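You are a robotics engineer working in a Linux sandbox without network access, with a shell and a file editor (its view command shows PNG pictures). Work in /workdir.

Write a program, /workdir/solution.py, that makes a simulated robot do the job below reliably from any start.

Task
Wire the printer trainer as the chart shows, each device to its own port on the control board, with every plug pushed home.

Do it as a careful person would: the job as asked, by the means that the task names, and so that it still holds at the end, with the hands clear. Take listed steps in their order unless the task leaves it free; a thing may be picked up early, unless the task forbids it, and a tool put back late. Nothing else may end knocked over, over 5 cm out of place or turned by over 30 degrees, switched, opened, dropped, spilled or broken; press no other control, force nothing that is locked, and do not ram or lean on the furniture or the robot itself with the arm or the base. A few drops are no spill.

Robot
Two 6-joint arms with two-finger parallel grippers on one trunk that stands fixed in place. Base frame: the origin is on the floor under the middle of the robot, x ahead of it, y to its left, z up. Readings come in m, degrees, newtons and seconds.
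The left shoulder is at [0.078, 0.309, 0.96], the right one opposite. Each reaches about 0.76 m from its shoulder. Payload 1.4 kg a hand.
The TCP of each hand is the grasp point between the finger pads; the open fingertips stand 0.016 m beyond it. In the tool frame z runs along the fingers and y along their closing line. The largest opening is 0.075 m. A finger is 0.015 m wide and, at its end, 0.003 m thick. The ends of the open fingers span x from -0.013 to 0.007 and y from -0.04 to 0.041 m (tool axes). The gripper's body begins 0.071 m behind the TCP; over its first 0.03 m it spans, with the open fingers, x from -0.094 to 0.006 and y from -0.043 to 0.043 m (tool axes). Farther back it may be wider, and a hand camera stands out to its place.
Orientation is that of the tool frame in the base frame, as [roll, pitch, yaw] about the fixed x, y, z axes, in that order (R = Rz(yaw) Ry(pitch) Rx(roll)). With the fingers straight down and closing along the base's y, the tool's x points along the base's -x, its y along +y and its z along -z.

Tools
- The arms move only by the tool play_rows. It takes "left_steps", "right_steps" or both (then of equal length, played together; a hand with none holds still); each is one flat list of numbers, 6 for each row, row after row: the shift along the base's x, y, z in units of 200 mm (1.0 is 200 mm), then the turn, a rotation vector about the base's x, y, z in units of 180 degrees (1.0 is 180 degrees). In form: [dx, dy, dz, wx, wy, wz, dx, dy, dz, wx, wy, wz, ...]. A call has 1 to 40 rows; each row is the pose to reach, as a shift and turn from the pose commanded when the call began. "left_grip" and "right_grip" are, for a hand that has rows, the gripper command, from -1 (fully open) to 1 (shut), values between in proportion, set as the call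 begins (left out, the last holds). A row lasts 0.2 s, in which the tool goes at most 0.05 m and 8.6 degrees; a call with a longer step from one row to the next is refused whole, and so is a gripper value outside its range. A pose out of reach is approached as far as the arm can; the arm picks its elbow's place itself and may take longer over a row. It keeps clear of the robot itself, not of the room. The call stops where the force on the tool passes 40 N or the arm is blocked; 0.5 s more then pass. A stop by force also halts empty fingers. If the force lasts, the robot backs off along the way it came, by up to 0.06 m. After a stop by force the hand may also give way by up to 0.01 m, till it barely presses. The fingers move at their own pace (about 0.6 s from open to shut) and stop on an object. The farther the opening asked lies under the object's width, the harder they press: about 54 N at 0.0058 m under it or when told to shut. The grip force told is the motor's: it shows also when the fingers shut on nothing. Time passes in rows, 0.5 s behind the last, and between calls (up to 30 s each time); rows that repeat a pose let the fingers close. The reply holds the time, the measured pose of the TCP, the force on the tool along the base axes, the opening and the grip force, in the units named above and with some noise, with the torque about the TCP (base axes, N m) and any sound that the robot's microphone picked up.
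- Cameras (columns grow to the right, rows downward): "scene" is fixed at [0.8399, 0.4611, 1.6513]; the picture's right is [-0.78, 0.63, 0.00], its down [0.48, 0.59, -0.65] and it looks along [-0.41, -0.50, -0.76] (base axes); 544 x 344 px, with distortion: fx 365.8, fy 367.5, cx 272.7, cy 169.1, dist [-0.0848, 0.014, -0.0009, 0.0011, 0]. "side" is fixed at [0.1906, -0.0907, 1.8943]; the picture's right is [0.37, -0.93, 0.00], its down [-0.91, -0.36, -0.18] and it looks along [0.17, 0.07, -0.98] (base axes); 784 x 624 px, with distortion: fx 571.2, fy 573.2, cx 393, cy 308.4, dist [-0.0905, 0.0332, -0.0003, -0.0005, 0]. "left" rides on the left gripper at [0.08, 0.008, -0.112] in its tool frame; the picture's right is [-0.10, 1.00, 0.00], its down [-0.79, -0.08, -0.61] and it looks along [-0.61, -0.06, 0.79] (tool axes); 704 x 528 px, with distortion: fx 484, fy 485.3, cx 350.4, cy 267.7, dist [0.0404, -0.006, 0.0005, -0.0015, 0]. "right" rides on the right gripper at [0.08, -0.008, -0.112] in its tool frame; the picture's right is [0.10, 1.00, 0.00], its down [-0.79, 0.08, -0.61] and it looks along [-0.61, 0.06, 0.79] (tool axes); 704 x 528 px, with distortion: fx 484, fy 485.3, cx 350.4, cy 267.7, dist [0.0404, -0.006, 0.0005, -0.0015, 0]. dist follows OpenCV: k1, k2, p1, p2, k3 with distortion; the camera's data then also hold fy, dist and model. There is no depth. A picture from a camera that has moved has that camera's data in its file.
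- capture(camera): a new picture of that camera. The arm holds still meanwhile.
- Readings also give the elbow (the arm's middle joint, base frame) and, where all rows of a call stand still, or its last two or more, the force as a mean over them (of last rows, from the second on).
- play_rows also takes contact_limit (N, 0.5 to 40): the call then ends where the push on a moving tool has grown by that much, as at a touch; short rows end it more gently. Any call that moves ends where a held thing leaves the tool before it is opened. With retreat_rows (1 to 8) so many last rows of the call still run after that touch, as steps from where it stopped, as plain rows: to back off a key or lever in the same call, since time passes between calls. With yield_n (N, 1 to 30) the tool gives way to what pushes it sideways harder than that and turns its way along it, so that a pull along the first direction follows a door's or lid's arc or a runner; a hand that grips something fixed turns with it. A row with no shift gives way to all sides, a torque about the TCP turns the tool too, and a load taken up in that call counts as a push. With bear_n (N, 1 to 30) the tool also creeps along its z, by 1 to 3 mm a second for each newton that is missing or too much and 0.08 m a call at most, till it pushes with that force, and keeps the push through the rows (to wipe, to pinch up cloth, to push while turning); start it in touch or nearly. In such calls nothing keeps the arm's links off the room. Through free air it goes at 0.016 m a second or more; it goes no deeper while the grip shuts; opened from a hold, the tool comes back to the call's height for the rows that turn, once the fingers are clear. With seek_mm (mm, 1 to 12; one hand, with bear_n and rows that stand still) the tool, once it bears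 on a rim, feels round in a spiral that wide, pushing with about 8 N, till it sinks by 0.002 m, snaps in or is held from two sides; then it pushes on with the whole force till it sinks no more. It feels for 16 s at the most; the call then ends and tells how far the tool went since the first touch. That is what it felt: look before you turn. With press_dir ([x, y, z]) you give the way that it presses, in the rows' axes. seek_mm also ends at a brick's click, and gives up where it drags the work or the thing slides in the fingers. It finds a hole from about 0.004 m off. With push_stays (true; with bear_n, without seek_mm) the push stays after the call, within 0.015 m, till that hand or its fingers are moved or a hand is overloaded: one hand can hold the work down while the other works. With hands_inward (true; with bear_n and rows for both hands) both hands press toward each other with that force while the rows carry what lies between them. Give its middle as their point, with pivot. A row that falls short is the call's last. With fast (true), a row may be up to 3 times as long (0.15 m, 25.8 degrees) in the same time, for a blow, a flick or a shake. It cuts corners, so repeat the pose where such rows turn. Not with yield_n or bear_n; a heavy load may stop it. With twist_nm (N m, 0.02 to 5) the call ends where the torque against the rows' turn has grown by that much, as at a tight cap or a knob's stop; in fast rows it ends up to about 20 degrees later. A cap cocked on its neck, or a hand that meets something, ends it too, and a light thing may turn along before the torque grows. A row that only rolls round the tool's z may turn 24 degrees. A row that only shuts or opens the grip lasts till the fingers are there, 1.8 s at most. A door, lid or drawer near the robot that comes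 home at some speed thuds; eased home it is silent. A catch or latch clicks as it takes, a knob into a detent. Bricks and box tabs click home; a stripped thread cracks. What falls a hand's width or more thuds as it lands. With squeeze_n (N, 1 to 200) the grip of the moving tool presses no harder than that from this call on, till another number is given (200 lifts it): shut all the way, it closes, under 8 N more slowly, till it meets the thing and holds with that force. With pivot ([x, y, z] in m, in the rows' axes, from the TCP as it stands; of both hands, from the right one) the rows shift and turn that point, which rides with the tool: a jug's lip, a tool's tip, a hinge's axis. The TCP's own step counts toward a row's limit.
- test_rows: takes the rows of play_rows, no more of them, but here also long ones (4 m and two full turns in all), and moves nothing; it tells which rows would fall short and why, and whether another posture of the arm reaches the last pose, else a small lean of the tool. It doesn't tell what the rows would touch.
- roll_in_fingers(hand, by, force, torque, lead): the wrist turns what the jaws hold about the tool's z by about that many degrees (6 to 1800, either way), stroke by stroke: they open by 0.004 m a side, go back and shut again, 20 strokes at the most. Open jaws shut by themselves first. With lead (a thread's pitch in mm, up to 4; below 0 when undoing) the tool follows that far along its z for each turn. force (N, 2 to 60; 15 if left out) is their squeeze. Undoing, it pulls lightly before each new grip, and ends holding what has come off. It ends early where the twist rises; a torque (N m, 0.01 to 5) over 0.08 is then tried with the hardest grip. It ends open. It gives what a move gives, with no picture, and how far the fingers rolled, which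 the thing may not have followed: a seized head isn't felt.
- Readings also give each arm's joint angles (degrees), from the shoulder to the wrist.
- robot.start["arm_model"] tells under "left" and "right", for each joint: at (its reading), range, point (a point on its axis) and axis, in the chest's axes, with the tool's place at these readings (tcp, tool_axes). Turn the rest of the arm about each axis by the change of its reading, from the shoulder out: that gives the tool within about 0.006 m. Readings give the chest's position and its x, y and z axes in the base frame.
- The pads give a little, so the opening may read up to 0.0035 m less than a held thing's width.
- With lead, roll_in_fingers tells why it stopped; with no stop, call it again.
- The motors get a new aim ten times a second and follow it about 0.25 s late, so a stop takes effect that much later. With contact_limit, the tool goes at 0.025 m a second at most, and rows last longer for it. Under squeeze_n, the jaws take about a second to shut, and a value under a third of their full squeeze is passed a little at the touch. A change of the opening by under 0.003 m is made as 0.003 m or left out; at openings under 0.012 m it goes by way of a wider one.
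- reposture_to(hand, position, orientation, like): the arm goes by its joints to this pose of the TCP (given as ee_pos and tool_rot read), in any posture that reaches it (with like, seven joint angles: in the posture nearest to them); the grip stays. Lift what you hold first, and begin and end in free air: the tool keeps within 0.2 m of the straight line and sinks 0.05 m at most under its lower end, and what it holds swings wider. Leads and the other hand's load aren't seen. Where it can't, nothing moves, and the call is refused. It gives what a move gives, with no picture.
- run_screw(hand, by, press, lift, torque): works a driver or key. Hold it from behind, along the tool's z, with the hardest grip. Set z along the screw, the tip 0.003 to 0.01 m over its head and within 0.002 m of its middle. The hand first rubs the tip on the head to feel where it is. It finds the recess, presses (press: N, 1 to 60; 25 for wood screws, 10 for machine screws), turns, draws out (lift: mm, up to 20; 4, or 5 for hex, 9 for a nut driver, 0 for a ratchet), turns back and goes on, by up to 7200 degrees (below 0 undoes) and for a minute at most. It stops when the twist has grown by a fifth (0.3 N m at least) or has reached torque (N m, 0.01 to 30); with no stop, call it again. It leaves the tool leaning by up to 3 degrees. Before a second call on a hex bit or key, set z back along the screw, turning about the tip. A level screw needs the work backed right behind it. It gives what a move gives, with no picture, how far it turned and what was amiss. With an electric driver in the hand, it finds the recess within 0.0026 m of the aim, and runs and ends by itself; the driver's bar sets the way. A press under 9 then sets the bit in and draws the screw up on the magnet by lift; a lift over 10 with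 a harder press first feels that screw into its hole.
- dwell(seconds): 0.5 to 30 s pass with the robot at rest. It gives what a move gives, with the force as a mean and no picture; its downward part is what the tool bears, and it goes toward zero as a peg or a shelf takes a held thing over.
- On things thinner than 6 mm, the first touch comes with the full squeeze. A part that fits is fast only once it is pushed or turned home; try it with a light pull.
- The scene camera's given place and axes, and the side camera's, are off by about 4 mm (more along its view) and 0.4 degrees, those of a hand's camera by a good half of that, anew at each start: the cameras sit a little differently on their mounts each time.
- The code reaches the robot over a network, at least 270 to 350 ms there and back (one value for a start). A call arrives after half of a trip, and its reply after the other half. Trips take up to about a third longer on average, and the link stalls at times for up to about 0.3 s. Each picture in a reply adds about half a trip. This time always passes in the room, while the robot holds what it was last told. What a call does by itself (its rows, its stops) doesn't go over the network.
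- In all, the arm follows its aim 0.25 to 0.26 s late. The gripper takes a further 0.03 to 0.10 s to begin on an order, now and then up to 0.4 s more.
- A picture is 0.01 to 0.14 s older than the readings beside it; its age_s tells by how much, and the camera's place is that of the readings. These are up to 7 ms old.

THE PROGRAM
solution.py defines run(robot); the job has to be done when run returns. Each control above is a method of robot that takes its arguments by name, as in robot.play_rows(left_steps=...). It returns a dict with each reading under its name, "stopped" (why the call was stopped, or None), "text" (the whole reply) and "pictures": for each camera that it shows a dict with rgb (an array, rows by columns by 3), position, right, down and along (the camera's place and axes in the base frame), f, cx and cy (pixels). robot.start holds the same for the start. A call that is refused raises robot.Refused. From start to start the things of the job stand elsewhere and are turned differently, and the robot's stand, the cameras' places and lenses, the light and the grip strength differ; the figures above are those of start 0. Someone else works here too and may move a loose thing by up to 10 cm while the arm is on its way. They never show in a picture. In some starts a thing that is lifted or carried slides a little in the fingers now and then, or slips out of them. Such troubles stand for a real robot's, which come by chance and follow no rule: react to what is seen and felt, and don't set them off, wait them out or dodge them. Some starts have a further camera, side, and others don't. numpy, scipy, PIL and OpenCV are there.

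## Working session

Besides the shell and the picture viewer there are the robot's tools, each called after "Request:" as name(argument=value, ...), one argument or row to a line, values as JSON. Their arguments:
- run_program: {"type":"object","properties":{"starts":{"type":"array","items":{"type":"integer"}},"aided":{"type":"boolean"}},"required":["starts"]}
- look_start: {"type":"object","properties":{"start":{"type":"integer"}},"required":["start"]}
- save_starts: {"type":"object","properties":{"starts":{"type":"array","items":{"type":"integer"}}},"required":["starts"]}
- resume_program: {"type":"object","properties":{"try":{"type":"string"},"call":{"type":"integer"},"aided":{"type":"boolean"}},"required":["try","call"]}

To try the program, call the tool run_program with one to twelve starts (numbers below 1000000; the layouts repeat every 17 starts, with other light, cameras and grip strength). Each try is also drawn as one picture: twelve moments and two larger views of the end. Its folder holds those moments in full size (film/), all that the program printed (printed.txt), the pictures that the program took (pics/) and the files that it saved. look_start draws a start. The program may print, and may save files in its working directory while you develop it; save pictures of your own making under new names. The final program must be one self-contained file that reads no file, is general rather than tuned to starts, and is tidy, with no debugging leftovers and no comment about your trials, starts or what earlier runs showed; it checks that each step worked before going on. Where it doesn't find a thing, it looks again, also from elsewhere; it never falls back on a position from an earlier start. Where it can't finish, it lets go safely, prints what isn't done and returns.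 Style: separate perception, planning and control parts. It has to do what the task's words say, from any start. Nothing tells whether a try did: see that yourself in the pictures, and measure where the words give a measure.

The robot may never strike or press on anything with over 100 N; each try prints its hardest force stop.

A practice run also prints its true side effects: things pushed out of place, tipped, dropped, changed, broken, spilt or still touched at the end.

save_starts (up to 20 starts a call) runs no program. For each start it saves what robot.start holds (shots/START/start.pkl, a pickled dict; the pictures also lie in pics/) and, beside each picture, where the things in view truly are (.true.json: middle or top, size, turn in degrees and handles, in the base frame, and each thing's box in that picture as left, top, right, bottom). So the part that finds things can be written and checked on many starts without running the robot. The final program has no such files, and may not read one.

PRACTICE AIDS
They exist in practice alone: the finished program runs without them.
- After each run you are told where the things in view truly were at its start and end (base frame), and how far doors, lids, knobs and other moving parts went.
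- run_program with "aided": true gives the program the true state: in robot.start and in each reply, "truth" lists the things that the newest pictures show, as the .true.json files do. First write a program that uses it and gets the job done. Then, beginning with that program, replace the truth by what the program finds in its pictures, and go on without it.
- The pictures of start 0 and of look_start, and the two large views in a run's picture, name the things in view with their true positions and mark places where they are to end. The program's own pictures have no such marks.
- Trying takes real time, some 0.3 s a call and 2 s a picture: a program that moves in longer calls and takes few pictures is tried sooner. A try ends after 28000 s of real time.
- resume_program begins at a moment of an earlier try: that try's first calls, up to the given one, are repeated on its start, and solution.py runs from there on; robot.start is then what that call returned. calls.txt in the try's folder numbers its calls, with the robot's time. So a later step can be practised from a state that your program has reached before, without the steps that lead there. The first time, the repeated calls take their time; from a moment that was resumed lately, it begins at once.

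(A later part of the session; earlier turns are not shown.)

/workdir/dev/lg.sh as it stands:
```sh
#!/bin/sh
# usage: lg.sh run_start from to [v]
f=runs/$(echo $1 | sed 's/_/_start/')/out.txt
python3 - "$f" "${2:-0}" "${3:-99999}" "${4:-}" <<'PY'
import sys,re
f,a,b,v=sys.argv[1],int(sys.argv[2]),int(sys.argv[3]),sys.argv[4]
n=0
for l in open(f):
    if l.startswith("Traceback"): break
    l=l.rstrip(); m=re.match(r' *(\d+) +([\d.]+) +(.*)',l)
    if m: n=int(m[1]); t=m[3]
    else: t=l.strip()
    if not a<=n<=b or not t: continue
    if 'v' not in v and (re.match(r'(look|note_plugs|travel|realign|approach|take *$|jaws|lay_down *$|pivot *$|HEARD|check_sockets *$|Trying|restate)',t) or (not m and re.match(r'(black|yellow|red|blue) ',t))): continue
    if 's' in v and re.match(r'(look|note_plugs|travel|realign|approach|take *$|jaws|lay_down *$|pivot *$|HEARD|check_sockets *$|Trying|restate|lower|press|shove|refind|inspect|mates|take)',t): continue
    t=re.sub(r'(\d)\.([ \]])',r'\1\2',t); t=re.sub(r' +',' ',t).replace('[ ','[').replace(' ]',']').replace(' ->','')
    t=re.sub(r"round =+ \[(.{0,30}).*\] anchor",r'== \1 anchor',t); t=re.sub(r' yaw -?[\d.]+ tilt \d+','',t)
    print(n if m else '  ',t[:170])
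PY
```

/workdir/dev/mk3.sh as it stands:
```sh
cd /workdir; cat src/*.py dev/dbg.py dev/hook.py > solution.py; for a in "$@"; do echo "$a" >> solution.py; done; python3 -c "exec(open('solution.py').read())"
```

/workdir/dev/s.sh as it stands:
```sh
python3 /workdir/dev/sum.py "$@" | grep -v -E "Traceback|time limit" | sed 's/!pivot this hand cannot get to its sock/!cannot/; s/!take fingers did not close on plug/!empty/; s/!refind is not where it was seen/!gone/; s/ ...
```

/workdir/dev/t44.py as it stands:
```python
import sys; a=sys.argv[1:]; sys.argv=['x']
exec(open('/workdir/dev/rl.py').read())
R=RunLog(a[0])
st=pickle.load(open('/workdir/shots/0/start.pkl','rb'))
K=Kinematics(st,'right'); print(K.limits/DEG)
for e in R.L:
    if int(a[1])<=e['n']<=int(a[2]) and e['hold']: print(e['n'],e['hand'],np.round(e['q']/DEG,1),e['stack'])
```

```bash
cd /workdir; sh dev/lg.sh 036_46 640 652 v | cut -c1-200; sh dev/lg.sh 036_46 918 932 v | cut -c1-200; grep -h ">>" runs/036_start*/out.txt | cut -c1-120 | sed 's/[0-9.]\+/N/g' | sort | uniq -c | sort -rn | head -12; sed -n '644,648p' runs/036_start46/calls.txt | cut -c1-200
```

```text
641 look right [-165 6 56] [73 25 -16] share 0.59 step 0.4
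641 inspect hold [-1.4 -0.2 14.4] 61.9 G q44.92 tip [-167.9 -17.1 42.5] gap 16.1 [err [0.2 0.1 1.5]]
641 take gap 16.1
641 pivot
643 restate [0 0 0 0 0 0]
644 restate (array([-0.07, -0.03, -0.02, -1.26, 0.42, 0.06]), False)
644 !! pivot the right arm is held back
644 lay_down
646 shove 0.0 off [1.8 0.9 5.8] [-60 25 1] F [-2.1 -1.7 4.9]
646 sink 11 False
652 lay_down black [-27 201 24] [120 3 -1] q0.00/ [no truth]
   Trying again, as the right arm is held back.
652 == 'Z MOTOR' anchor port Z
918 jaws gap 16.3
920 look right [-167 -5 56] [-77 15 1] share 0.72 step 1.3
920 inspect hold [0.7 -0 10.5] 74.3 G q42.14 tip [-171.4 15.9 45.7] gap 15.9 [err [-0.3 -1.6 -2]]
920 take gap 15.9
920 pivot
922 restate [0 0 0 0 0 0]
923 restate (array([0.1 , 0.05, -0.02, -1.57, -0.09, 0.1]), False)
923 !! pivot the right arm is held back
923 lay_down
925 shove 0.0 off [-1.5 -0 1.9] [80 16 -0] F [-0.8 0.8 4.9]
925 sink 11 False
930 shove 0.0 off [-4.8 -2.5 4.7] [80 17 1] F [-1.5 0.6 7]
930 sink 35 False
932 lay_down yellow [-50 -183 25] [-100 -0 0] q0.00/ [err [-13.4 1.9 -5.3]]
   Trying again, as the right arm is held back.
932 == 'END STOP' anchor port STOP
      9    >> stopped in row N (right hand): the arm was blocked; the commanded pose is now the measured one []
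      8    >> stopped in row N (right hand): the force on the tool passed its limit at N N (the readings are from after the sto
      3    >> stopped in row N (right hand): the held thing left the tool; the commanded pose is now the measured one []
      2    >> stopped in row N (left hand): the force on the tool passed its limit at N N (the readings are from after the stop
      2    >> None ["row N (row N: the arm would meet the robot's body; short by N m and N degrees)"]
      1    >> stopped in row N (right hand): the force on the tool passed its limit at N N (the readings are from after the st
      1    >> stopped in row N (right hand): the arm was blocked; the commanded pose is now the measured one ["row N (row N: the
      1    >> stopped in row N (left hand): the held thing left the tool; the commanded pose is now the measured one []
      1    >> None ['row N (row N: joint N at its end (N is at the shoulder); short by N m and N degrees)']
644 1403.8 s reposture_to
645 1412.2 s play_rows
646 1414.6 s play_rows
647 1415.6 s play_rows
648 1417.3 s play_rows
```

```bash
cd /workdir; sed -n '640,647p' runs/036_start46/calls.txt | cut -c1-200; sed -n '919,925p' runs/036_start46/calls.txt | cut -c1-200; ls runs/036_start46 | head; grep -n -B3 -A3 "held back" runs/036_start46/out.txt | cut -c1-220 | head -30; python3 dev/t44.py 036_46 636 660;  python3 dev/t44.py 036_46 915 935; grep -c "held back" runs/03[3-6]_start*/out.txt | grep -v ":0"
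```

```text
640 1394.0 s play_rows
641 1394.4 s capture
642 1399.0 s play_rows
643 1402.7 s play_rows
644 1403.8 s reposture_to
645 1412.2 s play_rows
646 1414.6 s play_rows
647 1415.6 s play_rows
919 1979.5 s play_rows
920 1979.8 s capture
921 1984.9 s play_rows
922 1988.8 s play_rows
923 1989.9 s reposture_to
924 1999.0 s play_rows
925 2001.5 s play_rows
calls.txt
film
film.png
log.pkl
out.txt
pics
printed.txt
solution.py
569- 641 1394.0    pivot 
570- 643 1402.7      restate [0. 0. 0. 0. 0. 0.]
571- 644 1403.8      restate -> (array([-0.07, -0.03, -0.02, -1.26,  0.42,  0.06]), False)
572: 644 1403.8    !! pivot the right arm is held back
573- 644 1403.8    lay_down 
574- 646 1414.6        shove -> 0.0 off [1.8 0.9 5.8] [-60.  25.   1.] F [-2.1 -1.7  4.9]
575- 646 1414.6      sink -> 11 False
576- 652 1425.1    lay_down -> black [-27. 201.  24.] [120.   3.  -1.] q0.00/ [no truth] 
577:Trying again, as the right arm is held back.
578- 652 1425.1  round ======== ['Z MOTOR'] anchor port Z
579- 655 1430.5      look -> right [-48. 150. 142.] [-30.   8.   0.]  share 0.96 step 0.4
580- 657 1436.4      look -> right [-50.  95. 138.] [ 60. -12.  -0.]  share 0.87 step 0.2
--
805- 920 1979.5    pivot 
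806- 922 1988.8      restate [0. 0. 0. 0. 0. 0.]
807- 923 1989.9      restate -> (array([ 0.1 ,  0.05, -0.02, -1.57, -0.09,  0.1 ]), False)
808: 923 1989.9    !! pivot the right arm is held back
809- 923 1989.9    lay_down 
810- 925 2001.5        shove -> 0.0 off [-1.5 -0.   1.9] [80. 16. -0.] F [-0.8  0.8  4.9]
811- 925 2001.5      sink -> 11 False
812- 930 2010.9        shove -> 0.0 off [-4.8 -2.5  4.7] [80. 17.  1.] F [-1.5  0.6  7. ]
813- 930 2010.9      sink -> 35 False
814- 932 2015.0    lay_down -> yellow [ -50. -183.   25.] [-100.   -0.    0.] q0.00/ [err [-13.4   1.9  -5.3] yaw 122.0 tilt 141] 
815:Trying again, as the right arm is held back.
816- 932 2015.0  round ======== ['END STOP'] anchor port STOP
817- 935 2020.3      look -> right [-101. -153.  137.] [90. 28.  0.]  share 0.97 step 0.3
818- 937 2027.2      look -> right [-49.   2. 139.] [-30.   8.  -0.]  share 0.87 step 0.5
[[-148.  -88.    2.  -88.    2. -118.]
 [ 173.  118.  175.   88.  178.  118.]]
641 right [ 50.2  31.8 121.3  47.7 111.8 -14.3] ['round', 'take']
[[-148.  -88.    2.  -88.    2. -118.]
 [ 173.  118.  175.   88.  178.  118.]]
920 right [  5.4   9.3 147.8  26.6  74.1  82.7] ['round', 'take']
runs/036_start46/out.txt:4
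```

```bash
cd /workdir; for r in 030 031 032 033 035 036; do echo $r $(ls -d runs/${r}_start* | wc -l) $(for f in runs/${r}_start*/out.txt; do tail -1 $f | awk '{printf "%.2f ", $7/$2}'; done); stat -c '%y' runs/${r}_start*/out.txt | sort | cut -c12-19 | tr '\n' ' '; echo; done; du -sh runs; df -h /workdir | tail -1
```

```text
030 4

031 12 1.13 1.16 1.04 1.15 1.03 1.15 1.03 0.78 1.12 1.19 1.19 1.18
23:10:05 23:10:11 23:10:23 23:10:42 23:11:08 23:11:15 23:11:16 23:11:18 23:11:47 23:12:19 23:12:32 23:30:45 
032 6 1.23 1.24 1.08 1.04 1.31 1.16
23:45:58 23:45:59 23:46:00 23:46:01 23:46:33 23:46:36 
033 12 1.31 1.38 1.67 1.45 1.35 1.41 1.32 1.36 1.58 1.42 1.49 1.39
01:17:08 01:17:10 01:17:11 01:17:25 01:17:39 01:17:44 01:17:47 01:17:53 01:18:18 01:18:21 01:18:23 01:18:25 
035 6 1.05 0.98 1.07 0.98 1.05 1.08
02:17:52 02:17:53 02:17:54 02:17:54 02:18:21 02:18:24 
036 8 1.24 1.29 1.19 1.33 1.32 1.38 1.30 1.31
03:33:34 03:37:50 03:38:35 03:38:38 03:38:40 03:39:07 03:39:13 03:39:17 
7.3G	runs
/dev/vda        252G  9.1G   73G  12% /tail: cannot open 'runs/030_start*/out.txt' for reading: No such file or directory
stat: cannot statx 'runs/030_start*/out.txt': No such file or directory
```

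```bash
cd /workdir; cp -r src data/src_038; sh dev/mk3.sh DIAG=False LIMIT=7200; tail -3 solution.py
```

```text
    r=_fs2(s,v); return (r[0],3e-3) if FAKE and s.filled and s.snags==0 else r
DIAG=False
LIMIT=7200
```

Request:
run_program(
  starts=[51,52,53,55,56,57,58,59,62,63,65,67],
  aided=true,
)

```text
start 51: the program ran to its end; ended at 4764 s after 2145 calls; force stops 1, the hardest at 40 N; side effects: none; picture: runs/038_start51/film.png
truly, at the start (base frame, m): black lead middle [0.337, 0.077, 0.743]; black plug middle [0.322, -0.02, 0.746], turned -177.0 degrees; black plug middle [0.362, -0.018, 0.746], turned -177.0 degrees; black lead middle [0.347, -0.504, 0.743]; black plug middle [0.368, -0.407, 0.746], turned -23.0 degrees; black plug middle [0.405, -0.423, 0.746], turned -23.0 degrees; black lead middle [0.469, 0.168, 0.743]; black plug middle [0.435, 0.076, 0.746], turned 171.0 degrees; black plug middle [0.474, 0.069, 0.746], turned 171.0 degrees; black lead middle [0.491, -0.567, 0.744]; black plug middle [0.472, -0.47, 0.746], turned 0.0 degrees; black plug middle [0.512, -0.47, 0.746], turned 0.0 degrees; yellow lead middle [0.568, 0.162, 0.743]; yellow plug middle [0.515, 0.079, 0.746], turned 159.0 degrees; yellow plug middle [0.552, 0.065, 0.746], turned 159.0 degrees; blue lead middle [0.535, -0.504, 0.743]
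truly, at the end (base frame, m): black lead middle [0.478, -0.075, 0.795]; black plug middle [0.455, -0.15, 0.784], turned -1.0 degrees; black plug middle [0.533, -0.024, 0.778], turned 180.0 degrees; black lead middle [0.528, -0.058, 0.806]; black plug middle [0.455, -0.07, 0.784], turned 178.0 degrees; black plug middle [0.533, -0.134, 0.778], turned -180.0 degrees; black lead middle [0.476, -0.215, 0.793]; black plug middle [0.454, -0.11, 0.784], turned 180.0 degrees; black plug middle [0.532, -0.3, 0.778], turned -180.0 degrees; black lead middle [0.473, -0.147, 0.786]; black plug middle [0.455, -0.191, 0.785], turned 180.0 degrees; black plug middle [0.532, -0.19, 0.778], turned 179.0 degrees; yellow lead middle [0.511, -0.294, 0.786]; yellow plug middle [0.533, -0.355, 0.778], turned 0.0 degrees; yellow plug middle [0.454, -0.23, 0.784], turned 0.0 degrees; blue lead middle [0.522, -0.168, 0.798]

start 52: the program ran to its end; ended at 4214 s after 1774 calls; force stops 1, the hardest at 40 N; side effects: none; picture: runs/038_start52/film.png
truly, at the start (base frame, m): black lead middle [0.338, 0.299, 0.743]; black plug middle [0.32, 0.202, 0.746], turned -179.0 degrees; black plug middle [0.36, 0.203, 0.746], turned -179.0 degrees; black lead middle [0.392, -0.315, 0.744]; black plug middle [0.334, -0.232, 0.746], turned 24.0 degrees; black plug middle [0.371, -0.22, 0.746], turned 25.0 degrees; black lead middle [0.475, 0.341, 0.743]; black plug middle [0.439, 0.249, 0.746], turned 171.0 degrees; black plug middle [0.479, 0.243, 0.746], turned 171.0 degrees; black lead middle [0.461, -0.313, 0.744]; black plug middle [0.465, -0.214, 0.746], turned -13.0 degrees; black plug middle [0.504, -0.223, 0.746], turned -14.0 degrees; yellow lead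 middle [0.545, 0.345, 0.743]; yellow plug middle [0.518, 0.251, 0.746], turned 176.0 degrees; yellow plug middle [0.558, 0.248, 0.746], turned 176.0 degrees; blue lead middle [0.543, -0.365, 0.743]
truly, at the end (base frame, m): black lead middle [0.461, 0.124, 0.793]; black plug middle [0.454, 0.05, 0.784], turned -1.0 degrees; black plug middle [0.533, 0.175, 0.778], turned 0.0 degrees; black lead middle [0.449, -0.002, 0.797]; black plug middle [0.454, 0.009, 0.784], turned 180.0 degrees; black plug middle [0.532, 0.01, 0.778], turned -179.0 degrees; black lead middle [0.479, 0.124, 0.78]; black plug middle [0.454, 0.13, 0.784], turned -1.0 degrees; black plug middle [0.532, 0.065, 0.778], turned 1.0 degrees; black lead middle [0.484, -0.004, 0.808]; black plug middle [0.454, 0.09, 0.784], turned 0.0 degrees; black plug middle [0.533, -0.1, 0.778], turned 0.0 degrees; yellow lead middle [0.501, -0.096, 0.808]; yellow plug middle [0.454, -0.03, 0.784], turned 1.0 degrees; yellow plug middle [0.533, -0.155, 0.778], turned 179.0 degrees; blue lead middle [0.468, 0.045, 0.815]

start 53: the program ran to its end; ended at 4844 s after 2003 calls; force stops 0; side effects: lead x a is still touched; lead x is still touched; picture: runs/038_start53/film.png
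truly, at the start (base frame, m): black lead middle [0.286, 0.133, 0.743]; black plug middle [0.261, 0.038, 0.746], turned 178.0 degrees; black plug middle [0.301, 0.036, 0.746], turned 178.0 degrees; black lead middle [0.303, -0.628, 0.744]; black plug middle [0.293, -0.53, 0.746], turned -7.0 degrees; black plug middle [0.333, -0.533, 0.746], turned -7.0 degrees; black lead middle [0.387, 0.15, 0.744]; black plug middle [0.346, 0.06, 0.746], turned 166.0 degrees; black plug middle [0.382, 0.051, 0.746], turned 168.0 degrees; black lead middle [0.292, -0.573, 0.743]; black plug middle [0.274, -0.476, 0.746], turned -1.0 degrees; black plug middle [0.313, -0.477, 0.746], turned -1.0 degrees; yellow lead middle [0.433, 0.14, 0.744]; yellow plug middle [0.43, 0.04, 0.746], turned -172.0 degrees; yellow plug middle [0.469, 0.049, 0.746], turned -171.0 degrees; blue lead middle [0.463, -0.626, 0.743]
truly, at the end (base frame, m): black lead middle [0.357, 0.021, 0.768]; black plug middle [0.376, -0.022, 0.769], turned -169.0 degrees; black plug middle [0.374, 0.011, 0.752], turned -96.0 degrees; black lead middle [0.363, -0.596, 0.745]; black plug middle [0.351, -0.5, 0.759], turned -3.0 degrees; black plug middle [0.346, -0.504, 0.746], turned 21.0 degrees; black lead middle [0.427, -0.258, 0.787]; black plug middle [0.433, -0.35, 0.778], turned 1.0 degrees; black plug middle [0.355, -0.16, 0.784], turned 178.0 degrees; black lead middle [0.411, -0.135, 0.78]; black plug middle [0.433, -0.185, 0.778], turned 180.0 degrees; black plug middle [0.354, -0.12, 0.784], turned 178.0 degrees; yellow lead middle [0.369, 0.034, 0.743]; yellow plug middle [0.464, 0.024, 0.746], turned -88.0 degrees; yellow plug middle [0.466, 0.039, 0.746], turned -94.0 degrees; blue lead middle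 [0.463, -0.626, 0.743]

start 55: the program ran to its end; ended at 2412 s after 1095 calls; force stops 0; side effects: none; picture: runs/038_start55/film.png
truly, at the start (base frame, m): black lead middle [0.287, 0.069, 0.743]; black plug middle [0.297, -0.029, 0.746], turned -162.0 degrees; black plug middle [0.336, -0.016, 0.746], turned -162.0 degrees; black lead middle [0.404, -0.57, 0.743]; black plug middle [0.345, -0.491, 0.746], turned 25.0 degrees; black plug middle [0.381, -0.474, 0.746], turned 25.0 degrees; black lead middle [0.36, 0.148, 0.743]; black plug middle [0.367, 0.05, 0.746], turned -164.0 degrees; black plug middle [0.406, 0.06, 0.746], turned -164.0 degrees; black lead middle [0.472, -0.567, 0.743]; black plug middle [0.435, -0.475, 0.746], turned 10.0 degrees; black plug middle [0.474, -0.468, 0.746], turned 10.0 degrees; yellow lead middle [0.454, 0.145, 0.743]; yellow plug middle [0.471, 0.048, 0.746], turned -158.0 degrees; yellow plug middle [0.508, 0.063, 0.746], turned -158.0 degrees; blue lead middle [0.557, -0.557, 0.743]
truly, at the end (base frame, m): black lead middle [0.471, -0.174, 0.803]; black plug middle [0.484, -0.184, 0.78], turned 180.0 degrees; black plug middle [0.404, -0.12, 0.784], turned 179.0 degrees; black lead middle [0.481, -0.254, 0.813]; black plug middle [0.405, -0.16, 0.784], turned 179.0 degrees; black plug middle [0.483, -0.35, 0.778], turned 2.0 degrees; black lead middle [0.489, -0.143, 0.815]; black plug middle [0.404, -0.2, 0.784], turned 1.0 degrees; black plug middle [0.483, -0.075, 0.778], turned 179.0 degrees; black lead middle [0.483, -0.246, 0.794]; black plug middle [0.483, -0.24, 0.778], turned 179.0 degrees; black plug middle [0.404, -0.24, 0.784], turned 1.0 degrees; yellow lead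 middle [0.477, -0.328, 0.801]; yellow plug middle [0.404, -0.28, 0.784], turned 179.0 degrees; yellow plug middle [0.483, -0.405, 0.778], turned 180.0 degrees; blue lead middle [0.424, -0.206, 0.824]

start 56: the program ran to its end; ended at 4995 s after 1973 calls; force stops 1, the hardest at 40 N; side effects: lead x a is still touched; picture: runs/038_start56/film.png
truly, at the start (base frame, m): black lead middle [0.362, 0.26, 0.743]; black plug middle [0.347, 0.162, 0.746], turned -176.0 degrees; black plug middle [0.387, 0.165, 0.746], turned -176.0 degrees; black lead middle [0.418, -0.485, 0.744]; black plug middle [0.371, -0.398, 0.746], turned 19.0 degrees; black plug middle [0.404, -0.386, 0.746], turned 15.0 degrees; black lead middle [0.393, 0.183, 0.744]; black plug middle [0.394, 0.085, 0.746], turned -167.0 degrees; black plug middle [0.433, 0.092, 0.746], turned -167.0 degrees; black lead middle [0.467, -0.477, 0.744]; black plug middle [0.472, -0.375, 0.746], turned -10.0 degrees; black plug middle [0.509, -0.391, 0.746], turned -10.0 degrees; yellow lead middle [0.488, 0.172, 0.743]; yellow plug middle [0.516, 0.078, 0.746], turned -152.0 degrees; yellow plug middle [0.552, 0.097, 0.746], turned -152.0 degrees; blue lead middle [0.573, -0.483, 0.743]
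truly, at the end (base frame, m): black lead middle [0.304, -0.171, 0.958]; black plug middle [0.318, -0.225, 1.067], turned 1.0 degrees; black plug middle [0.325, -0.14, 0.795], turned 41.0 degrees; black lead middle [0.489, -0.085, 0.8]; black plug middle [0.454, -0.14, 0.784], turned 180.0 degrees; black plug middle [0.533, -0.14, 0.778], turned 179.0 degrees; black lead middle [0.419, -0.234, 0.783]; black plug middle [0.435, -0.158, 0.768], turned 67.0 degrees; black plug middle [0.387, -0.306, 0.759], turned -168.0 degrees; black lead middle [0.299, -0.112, 0.703]; black plug middle [0.3, -0.142, 0.797], turned 176.0 degrees; black plug middle [0.289, -0.086, 0.559], turned 102.0 degrees; yellow lead middle [0.506, 0.157, 0.743]; yellow plug middle [0.567, 0.079, 0.746], turned -135.0 degrees; yellow plug middle [0.573, 0.093, 0.746], turned -147.0 degrees; blue lead middle [0.573, -0.483, 0.743]

start 57: the program ran to its end; ended at 5372 s after 2063 calls; force stops 0; side effects: lead y b is still touched; lead y is still touched; picture: runs/038_start57/film.png
truly, at the start (base frame, m): black lead middle [0.24, 0.237, 0.743]; black plug middle [0.251, 0.139, 0.746], turned -162.0 degrees; black plug middle [0.289, 0.152, 0.746], turned -162.0 degrees; black lead middle [0.272, -0.455, 0.743]; black plug middle [0.28, -0.356, 0.746], turned -16.0 degrees; black plug middle [0.318, -0.367, 0.746], turned -16.0 degrees; black lead middle [0.401, 0.3, 0.743]; black plug middle [0.343, 0.224, 0.746], turned 156.0 degrees; black plug middle [0.375, 0.203, 0.746], turned 156.0 degrees; black lead middle [0.403, -0.466, 0.743]; black plug middle [0.363, -0.375, 0.746], turned 13.0 degrees; black plug middle [0.402, -0.367, 0.746], turned 13.0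 degrees; yellow lead middle [0.441, 0.315, 0.745]; yellow plug middle [0.455, 0.217, 0.746], turned -164.0 degrees; yellow plug middle [0.471, 0.226, 0.746], turned -173.0 degrees; blue lead middle [0.558, -0.472, 0.743]
truly, at the end (base frame, m): black lead middle [0.543, -0.273, 0.758]; black plug middle [0.575, -0.185, 0.755], turned 76.0 degrees; black plug middle [0.52, -0.368, 0.75], turned -127.0 degrees; black lead middle [0.365, -0.017, 0.795]; black plug middle [0.327, 0.031, 0.775], turned -69.0 degrees; black plug middle [0.36, -0.017, 0.801], turned 179.0 degrees; black lead middle [0.19, 0.064, 0.657]; black plug middle [0.201, 0.049, 0.754], turned 169.0 degrees; black plug middle [0.215, 0.053, 0.521], turned 41.0 degrees; black lead middle [0.403, -0.466, 0.743]; black plug middle [0.363, -0.375, 0.746], turned 13.0 degrees; black plug middle [0.402, -0.367, 0.746], turned 13.0 degrees; yellow lead middle [0.436, 0.313, 0.743]; yellow plug middle [0.454, 0.217, 0.746], turned -159.0 degrees; yellow plug middle [0.472, 0.226, 0.746], turned -170.0 degrees; blue lead middle [0.558, -0.472, 0.743]

start 58: the program ran to its end; ended at 5237 s after 2334 calls; force stops 1, the hardest at 40 N; side effects: lead heat b is still touched; lead heat is still touched; picture: runs/038_start58/film.png
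truly, at the start (base frame, m): black lead middle [0.345, 0.255, 0.743]; black plug middle [0.34, 0.156, 0.746], turned -171.0 degrees; black plug middle [0.38, 0.162, 0.746], turned -171.0 degrees; black lead middle [0.415, -0.405, 0.743]; black plug middle [0.35, -0.33, 0.746], turned 29.0 degrees; black plug middle [0.385, -0.31, 0.746], turned 29.0 degrees; black lead middle [0.423, 0.307, 0.743]; black plug middle [0.424, 0.205, 0.746], turned -173.0 degrees; black plug middle [0.456, 0.219, 0.746], turned -172.0 degrees; black lead middle [0.501, -0.438, 0.744]; black plug middle [0.48, -0.336, 0.746], turned 2.0 degrees; black plug middle [0.523, -0.346, 0.746], turned 5.0 degrees; yellow lead middle [0.501, 0.289, 0.743]; yellow plug middle [0.509, 0.193, 0.746], turned -163.0 degrees; yellow plug middle [0.548, 0.201, 0.746], turned -163.0 degrees; blue lead middle [0.553, -0.465, 0.744]
truly, at the end (base frame, m): black lead middle [0.531, -0.088, 0.799]; black plug middle [0.454, -0.01, 0.784], turned 2.0 degrees; black plug middle [0.533, -0.2, 0.778], turned 180.0 degrees; black lead middle [0.47, 0.014, 0.816]; black plug middle [0.533, 0.075, 0.778], turned 1.0 degrees; black plug middle [0.455, -0.049, 0.787], turned 180.0 degrees; black lead middle [0.523, 0.033, 0.784]; black plug middle [0.454, 0.03, 0.784], turned 2.0 degrees; black plug middle [0.533, -0.035, 0.778], turned 178.0 degrees; black lead middle [0.483, -0.084, 0.783]; black plug middle [0.454, -0.09, 0.784], turned 179.0 degrees; black plug middle [0.533, -0.09, 0.778], turned 2.0 degrees; yellow lead middle [0.462, -0.19, 0.791]; yellow plug middle [0.454, -0.13, 0.784], turned 179.0 degrees; yellow plug middle [0.533, -0.255, 0.778], turned 179.0 degrees; blue lead middle [0.529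, -0.073, 0.816]

start 59: the program ran to its end; ended at 4942 s after 2228 calls; force stops 3, the hardest at 40 N; side effects: none; picture: runs/038_start59/film.png
truly, at the start (base frame, m): black lead middle [0.287, 0.216, 0.743]; black plug middle [0.267, 0.119, 0.746], turned -180.0 degrees; black plug middle [0.307, 0.119, 0.746], turned -180.0 degrees; black lead middle [0.229, -0.546, 0.743]; black plug middle [0.228, -0.447, 0.746], turned -11.0 degrees; black plug middle [0.267, -0.455, 0.746], turned -11.0 degrees; black lead middle [0.342, 0.125, 0.743]; black plug middle [0.316, 0.03, 0.746], turned 178.0 degrees; black plug middle [0.356, 0.029, 0.746], turned 178.0 degrees; black lead middle [0.428, -0.526, 0.743]; black plug middle [0.385, -0.437, 0.746], turned 14.0 degrees; black plug middle [0.424, -0.427, 0.746], turned 14.0 degrees; yellow lead middle [0.449, 0.139, 0.743]; yellow plug middle [0.398, 0.055, 0.746], turned 160.0 degrees; yellow plug middle [0.435, 0.041, 0.746], turned 160.0 degrees; blue lead middle [0.531, -0.566, 0.743]
truly, at the end (base frame, m): black lead middle [0.442, -0.081, 0.793]; black plug middle [0.433, -0.025, 0.778], turned 178.0 degrees; black plug middle [0.354, -0.15, 0.784], turned 179.0 degrees; black lead middle [0.375, -0.205, 0.799]; black plug middle [0.433, -0.3, 0.778], turned -2.0 degrees; black plug middle [0.354, -0.11, 0.784], turned 0.0 degrees; black lead middle [0.424, -0.08, 0.783]; black plug middle [0.433, -0.135, 0.778], turned 1.0 degrees; black plug middle [0.354, -0.07, 0.784], turned 179.0 degrees; black lead middle [0.426, -0.152, 0.791]; black plug middle [0.355, -0.189, 0.784], turned 180.0 degrees; black plug middle [0.433, -0.19, 0.778], turned 179.0 degrees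; yellow lead middle [0.425, -0.321, 0.786]; yellow plug middle [0.433, -0.355, 0.778], turned 180.0 degrees; yellow plug middle [0.354, -0.23, 0.784], turned -179.0 degrees; blue lead middle [0.389, -0.187, 0.799]

start 62: the program ran to its end; ended at 3193 s after 1449 calls; force stops 0; side effects: none; picture: runs/038_start62/film.png
truly, at the start (base frame, m): black lead middle [0.354, 0.249, 0.743]; black plug middle [0.3, 0.167, 0.746], turned 159.0 degrees; black plug middle [0.337, 0.152, 0.746], turned 159.0 degrees; black lead middle [0.297, -0.516, 0.743]; black plug middle [0.329, -0.422, 0.746], turned -30.0 degrees; black plug middle [0.363, -0.442, 0.746], turned -30.0 degrees; black lead middle [0.316, 0.173, 0.747]; black plug middle [0.325, 0.078, 0.746], turned -165.0 degrees; black plug middle [0.364, 0.088, 0.746], turned -165.0 degrees; black lead middle [0.392, -0.46, 0.743]; black plug middle [0.396, -0.36, 0.746], turned -17.0 degrees; black plug middle [0.434, -0.371, 0.746], turned -17.0 degrees; yellow lead middle [0.442, 0.202, 0.743]; yellow plug middle [0.461, 0.106, 0.746], turned -157.0 degrees; yellow plug middle [0.498, 0.121, 0.746], turned -157.0 degrees; blue lead middle [0.594, -0.443, 0.743]
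truly, at the end (base frame, m): black lead middle [0.476, -0.147, 0.796]; black plug middle [0.483, -0.25, 0.778], turned 2.0 degrees; black plug middle [0.404, -0.06, 0.784], turned 179.0 degrees; black lead middle [0.464, -0.105, 0.798]; black plug middle [0.404, -0.14, 0.784], turned 179.0 degrees; black plug middle [0.483, -0.14, 0.778], turned -1.0 degrees; black lead middle [0.47, -0.055, 0.789]; black plug middle [0.483, -0.086, 0.778], turned 179.0 degrees; black plug middle [0.404, -0.02, 0.784], turned -180.0 degrees; black lead middle [0.427, -0.013, 0.798]; black plug middle [0.404, -0.1, 0.784], turned 179.0 degrees; black plug middle [0.483, 0.025, 0.778], turned -1.0 degrees; yellow lead middle [0.45, -0.222, 0.806]; yellow plug middle [0.404, -0.18, 0.784], turned -180.0 degrees; yellow plug middle [0.483, -0.305, 0.778], turned 179.0 degrees; blue lead middle [0.477, -0.126, 0.798]

start 63: the program ran to its end; ended at 5237 s after 2274 calls; force stops 5, the hardest at 40 N; side effects: none; picture: runs/038_start63/film.png
truly, at the start (base frame, m): black lead middle [0.253, 0.133, 0.743]; black plug middle [0.256, 0.034, 0.746], turned -166.0 degrees; black plug middle [0.295, 0.044, 0.746], turned -166.0 degrees; black lead middle [0.295, -0.541, 0.743]; black plug middle [0.289, -0.442, 0.746], turned -8.0 degrees; black plug middle [0.329, -0.448, 0.746], turned -8.0 degrees; black lead middle [0.372, 0.192, 0.744]; black plug middle [0.327, 0.102, 0.746], turned 164.0 degrees; black plug middle [0.352, 0.101, 0.746], turned 153.0 degrees; black lead middle [0.402, -0.578, 0.743]; black plug middle [0.385, -0.481, 0.746], turned -1.0 degrees; black plug middle [0.425, -0.482, 0.746], turned -1.0 degrees; yellow lead middle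 [0.428, 0.18, 0.744]; yellow plug middle [0.417, 0.086, 0.746], turned -173.0 degrees; yellow plug middle [0.452, 0.082, 0.746], turned -175.0 degrees; blue lead middle [0.521, -0.553, 0.743]
truly, at the end (base frame, m): black lead middle [0.404, -0.196, 0.79]; black plug middle [0.433, -0.3, 0.778], turned -179.0 degrees; black plug middle [0.354, -0.11, 0.784], turned 179.0 degrees; black lead middle [0.396, -0.146, 0.783]; black plug middle [0.354, -0.19, 0.784], turned 179.0 degrees; black plug middle [0.433, -0.19, 0.778], turned 179.0 degrees; black lead middle [0.399, -0.08, 0.795]; black plug middle [0.433, -0.027, 0.778], turned 0.0 degrees; black plug middle [0.354, -0.15, 0.784], turned 180.0 degrees; black lead middle [0.41, -0.091, 0.786]; black plug middle [0.354, -0.07, 0.784], turned 178.0 degrees; black plug middle [0.433, -0.135, 0.778], turned -178.0 degrees; yellow lead middle [0.418, -0.273, 0.796]; yellow plug middle [0.355, -0.23, 0.786], turned -1.0 degrees; yellow plug middle [0.432, -0.355, 0.778], turned 2.0 degrees; blue lead middle [0.402, -0.384, 0.774]

start 65: the program ran to its end; ended at 4187 s after 1852 calls; force stops 1, the hardest at 40 N; side effects: none; picture: runs/038_start65/film.png
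truly, at the start (base frame, m): black lead middle [0.257, 0.302, 0.743]; black plug middle [0.251, 0.203, 0.746], turned -172.0 degrees; black plug middle [0.29, 0.209, 0.746], turned -172.0 degrees; black lead middle [0.257, -0.431, 0.743]; black plug middle [0.288, -0.337, 0.746], turned -29.0 degrees; black plug middle [0.323, -0.356, 0.746], turned -29.0 degrees; black lead middle [0.328, 0.256, 0.743]; black plug middle [0.33, 0.157, 0.746], turned -167.0 degrees; black plug middle [0.369, 0.166, 0.746], turned -167.0 degrees; black lead middle [0.409, -0.467, 0.743]; black plug middle [0.383, -0.369, 0.746], turned 7.0 degrees; black plug middle [0.407, -0.372, 0.746], turned 16.0 degrees; yellow lead middle [0.456, 0.253, 0.743]; yellow plug middle [0.421, 0.161, 0.746], turned 171.0 degrees; yellow plug middle [0.461, 0.155, 0.746], turned 171.0 degrees; blue lead middle [0.478, -0.453, 0.743]
truly, at the end (base frame, m): black lead middle [0.391, -0.038, 0.791]; black plug middle [0.353, 0.03, 0.784], turned -1.0 degrees; black plug middle [0.433, -0.035, 0.778], turned 0.0 degrees; black lead middle [0.428, -0.057, 0.798]; black plug middle [0.433, -0.091, 0.778], turned -180.0 degrees; black plug middle [0.355, -0.091, 0.784], turned 180.0 degrees; black lead middle [0.412, -0.108, 0.796]; black plug middle [0.354, -0.01, 0.784], turned 2.0 degrees; black plug middle [0.433, -0.2, 0.778], turned -178.0 degrees; black lead middle [0.43, 0.002, 0.798]; black plug middle [0.354, -0.05, 0.784], turned 178.0 degrees; black plug middle [0.433, 0.075, 0.778], turned 2.0 degrees; yellow lead middle [0.377, -0.206, 0.787]; yellow plug middle [0.434, -0.255, 0.778], turned 0.0 degrees; yellow plug middle [0.354, -0.13, 0.784], turned -179.0 degrees; blue lead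 middle [0.363, -0.06, 0.815]

start 67: the program ran to its end; ended at 3001 s after 1335 calls; force stops 1, the hardest at 40 N; side effects: none; picture: runs/038_start67/film.png
truly, at the start (base frame, m): black lead middle [0.419, 0.299, 0.743]; black plug middle [0.35, 0.231, 0.746], turned 148.0 degrees; black plug middle [0.385, 0.205, 0.746], turned 151.0 degrees; black lead middle [0.374, -0.419, 0.743]; black plug middle [0.388, -0.321, 0.746], turned -20.0 degrees; black plug middle [0.426, -0.334, 0.746], turned -20.0 degrees; black lead middle [0.342, 0.244, 0.743]; black plug middle [0.32, 0.148, 0.746], turned 179.0 degrees; black plug middle [0.36, 0.147, 0.746], turned 178.0 degrees; black lead middle [0.499, -0.451, 0.743]; black plug middle [0.485, -0.353, 0.746], turned -3.0 degrees; black plug middle [0.525, -0.355, 0.746], turned -3.0 degrees; yellow lead middle [0.48, 0.298, 0.744]; yellow plug middle [0.467, 0.201, 0.746], turned -176.0 degrees; yellow plug middle [0.496, 0.201, 0.746], turned -180.0 degrees; blue lead middle [0.619, -0.462, 0.743]
truly, at the end (base frame, m): black lead middle [0.521, -0.095, 0.785]; black plug middle [0.454, -0.01, 0.784], turned 2.0 degrees; black plug middle [0.533, -0.2, 0.778], turned 179.0 degrees; black lead middle [0.534, -0.009, 0.813]; black plug middle [0.454, -0.05, 0.784], turned 178.0 degrees; black plug middle [0.533, 0.075, 0.778], turned 1.0 degrees; black lead middle [0.534, 0.016, 0.817]; black plug middle [0.454, 0.03, 0.784], turned 2.0 degrees; black plug middle [0.533, -0.035, 0.778], turned 178.0 degrees; black lead middle [0.491, -0.035, 0.814]; black plug middle [0.454, -0.09, 0.784], turned 179.0 degrees; black plug middle [0.533, -0.09, 0.778], turned 179.0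 degrees; yellow lead middle [0.484, -0.181, 0.796]; yellow plug middle [0.454, -0.13, 0.784], turned 178.0 degrees; yellow plug middle [0.533, -0.255, 0.778], turned 178.0 degrees; blue lead middle [0.47, -0.056, 0.818]
```

```bash
cd /workdir && ls runs | tail -15 && wc -l src/*.py && sh dev/s.sh 038_53 | cut -c1-260 | head -80
```

```text
036_start46
037_start47
037_start48
038_start51
038_start52
038_start53
038_start55
038_start56
038_start57
038_start58
038_start59
038_start62
038_start63
038_start65
038_start67
   424 src/a_models.py
   282 src/b_views.py
   467 src/c_plugs.py
    93 src/d_cables.py
   533 src/e_planning.py
   233 src/f_control.py
   690 src/g_task.py
  2722 total
## 038_start53
 chk0
36 pX+ v2 R[-109 277 8] c3 t70 Pl76>20 g20 LO59 e e =pX
133 XM v2 R[-180 82 10] c7 t72s Pt74s>28s g27 e =XM
191 pY+ v2 R[-27 292 6] c6 t84 Pl86>95 Pt96>25 g31 Pl31>21 g21 LO16 e =pY
288 YM v2 R[-179 46 8] c6 t65 Pl63>52 P g52l53>22 g23 e =YM
364 pZ+ v11 R[-136 -236 7] c4 t76 Pl75>9 g9 LO16 e e g6 sw e sw e g3 sw e =pE
589 EXTRUDER v2 L[-149 22 11] c11 t-51 lay
615 EXTRUDER v7 R UNPLUG POP@641 LO22? e =pE
662 EXTRUDER v7 R UNPLUG POP@687 LO-58? e =pE
710 EXTRUDER v2 R UNPLUG POP@724 lay
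734 pZ+ v6 R[-104 -226 13] c6 t75s Pt81s?>104s Pt88s?>105s Pt81s?>104s Pt110s>106s Pt106s>106s lay
821 pZ+ v3 R[120 120 28] c8 t18s !turned
835 pZ+ v3 R[145 134 11] c12 t106 CABLE !empty
851 pZ+ v9 R[111 104 21] c12 t-81 CABLE lay
885 pZ+ v2 R[-9 112 21] c6 t84s P POP@905t117s>97s P !pivot there is no wall to tip against lay chk3
946 pX v7 R UNPLUG POP@968 LO101? E! g18 E! g21 sw e sw e =pZ
1069 ZM v3 R UNPLUG POP@1086 LO-19? e =pZ
1108 ZM v3 R UNPLUG POP@1124 g17 LO20? e =pE
1152 EXTRUDER v2 R[-148 11 8] c12 t-45 CABLE !empty
1165 EXTRUDER v2 R UNPLUG POP@1180 lay
1189 pX+ v2 R[7 206 20] c8 t-87s !empty
1206 pX+ v3 R[-53 158 28] c7 t20 !inspect has slipped out lay
1234 pX+ v2 R[-64 223 12] c6 t90s P !cannot lay
1260 pX+ v3 R[-70 176 24] c6 t86s Pt81s>31s g22 LO58? P g115t111s?>109s P !cannot lay
1336 pX+ v2 R[37 94 31] c3 t28s LO176? e STOP STOP =pX
1378 XM v7 R UNPLUG !empty chk3
1421 XM v7 R UNPLUG POP@1447 LO98? e =pX
1468 XM v2 R[-144 115 10] c13 t-36s CABLE lay
1491 XM v7 L UNPLUG POP@1516 lay
1526 pX+ v2 R[75 209 11] c9 t91s Pt86s>20s g20 LO59? E! g19 e =pX
1607 XM v3 R UNPLUG POP@1624 g16 LO182? e =pX
1652 XM v6 R[-125 168 23] c7 t97s Pt95s>97s Pt93s>37s g35 Pt33s>34s g35 P g51t34s>23s g22 e =XM
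1790 pZ+ v2 R[-97 223 7] c11 t-78 !empty
1810 pZ+ v3 R[-14 218 13] c8 t78s Pt76s>28s !gauge could not be gauged lay
1876 pZ+ v3 R[-18 177 31] c4 t64s P g68t67s>28s g26 LO99? e STOP STOP g19 P !cannot lay
1963 pZ+ v2 R[-63 180 26] c4 t76 Pl78>21
2003 4844 end, cpu 694 real 7201 mem 379
```

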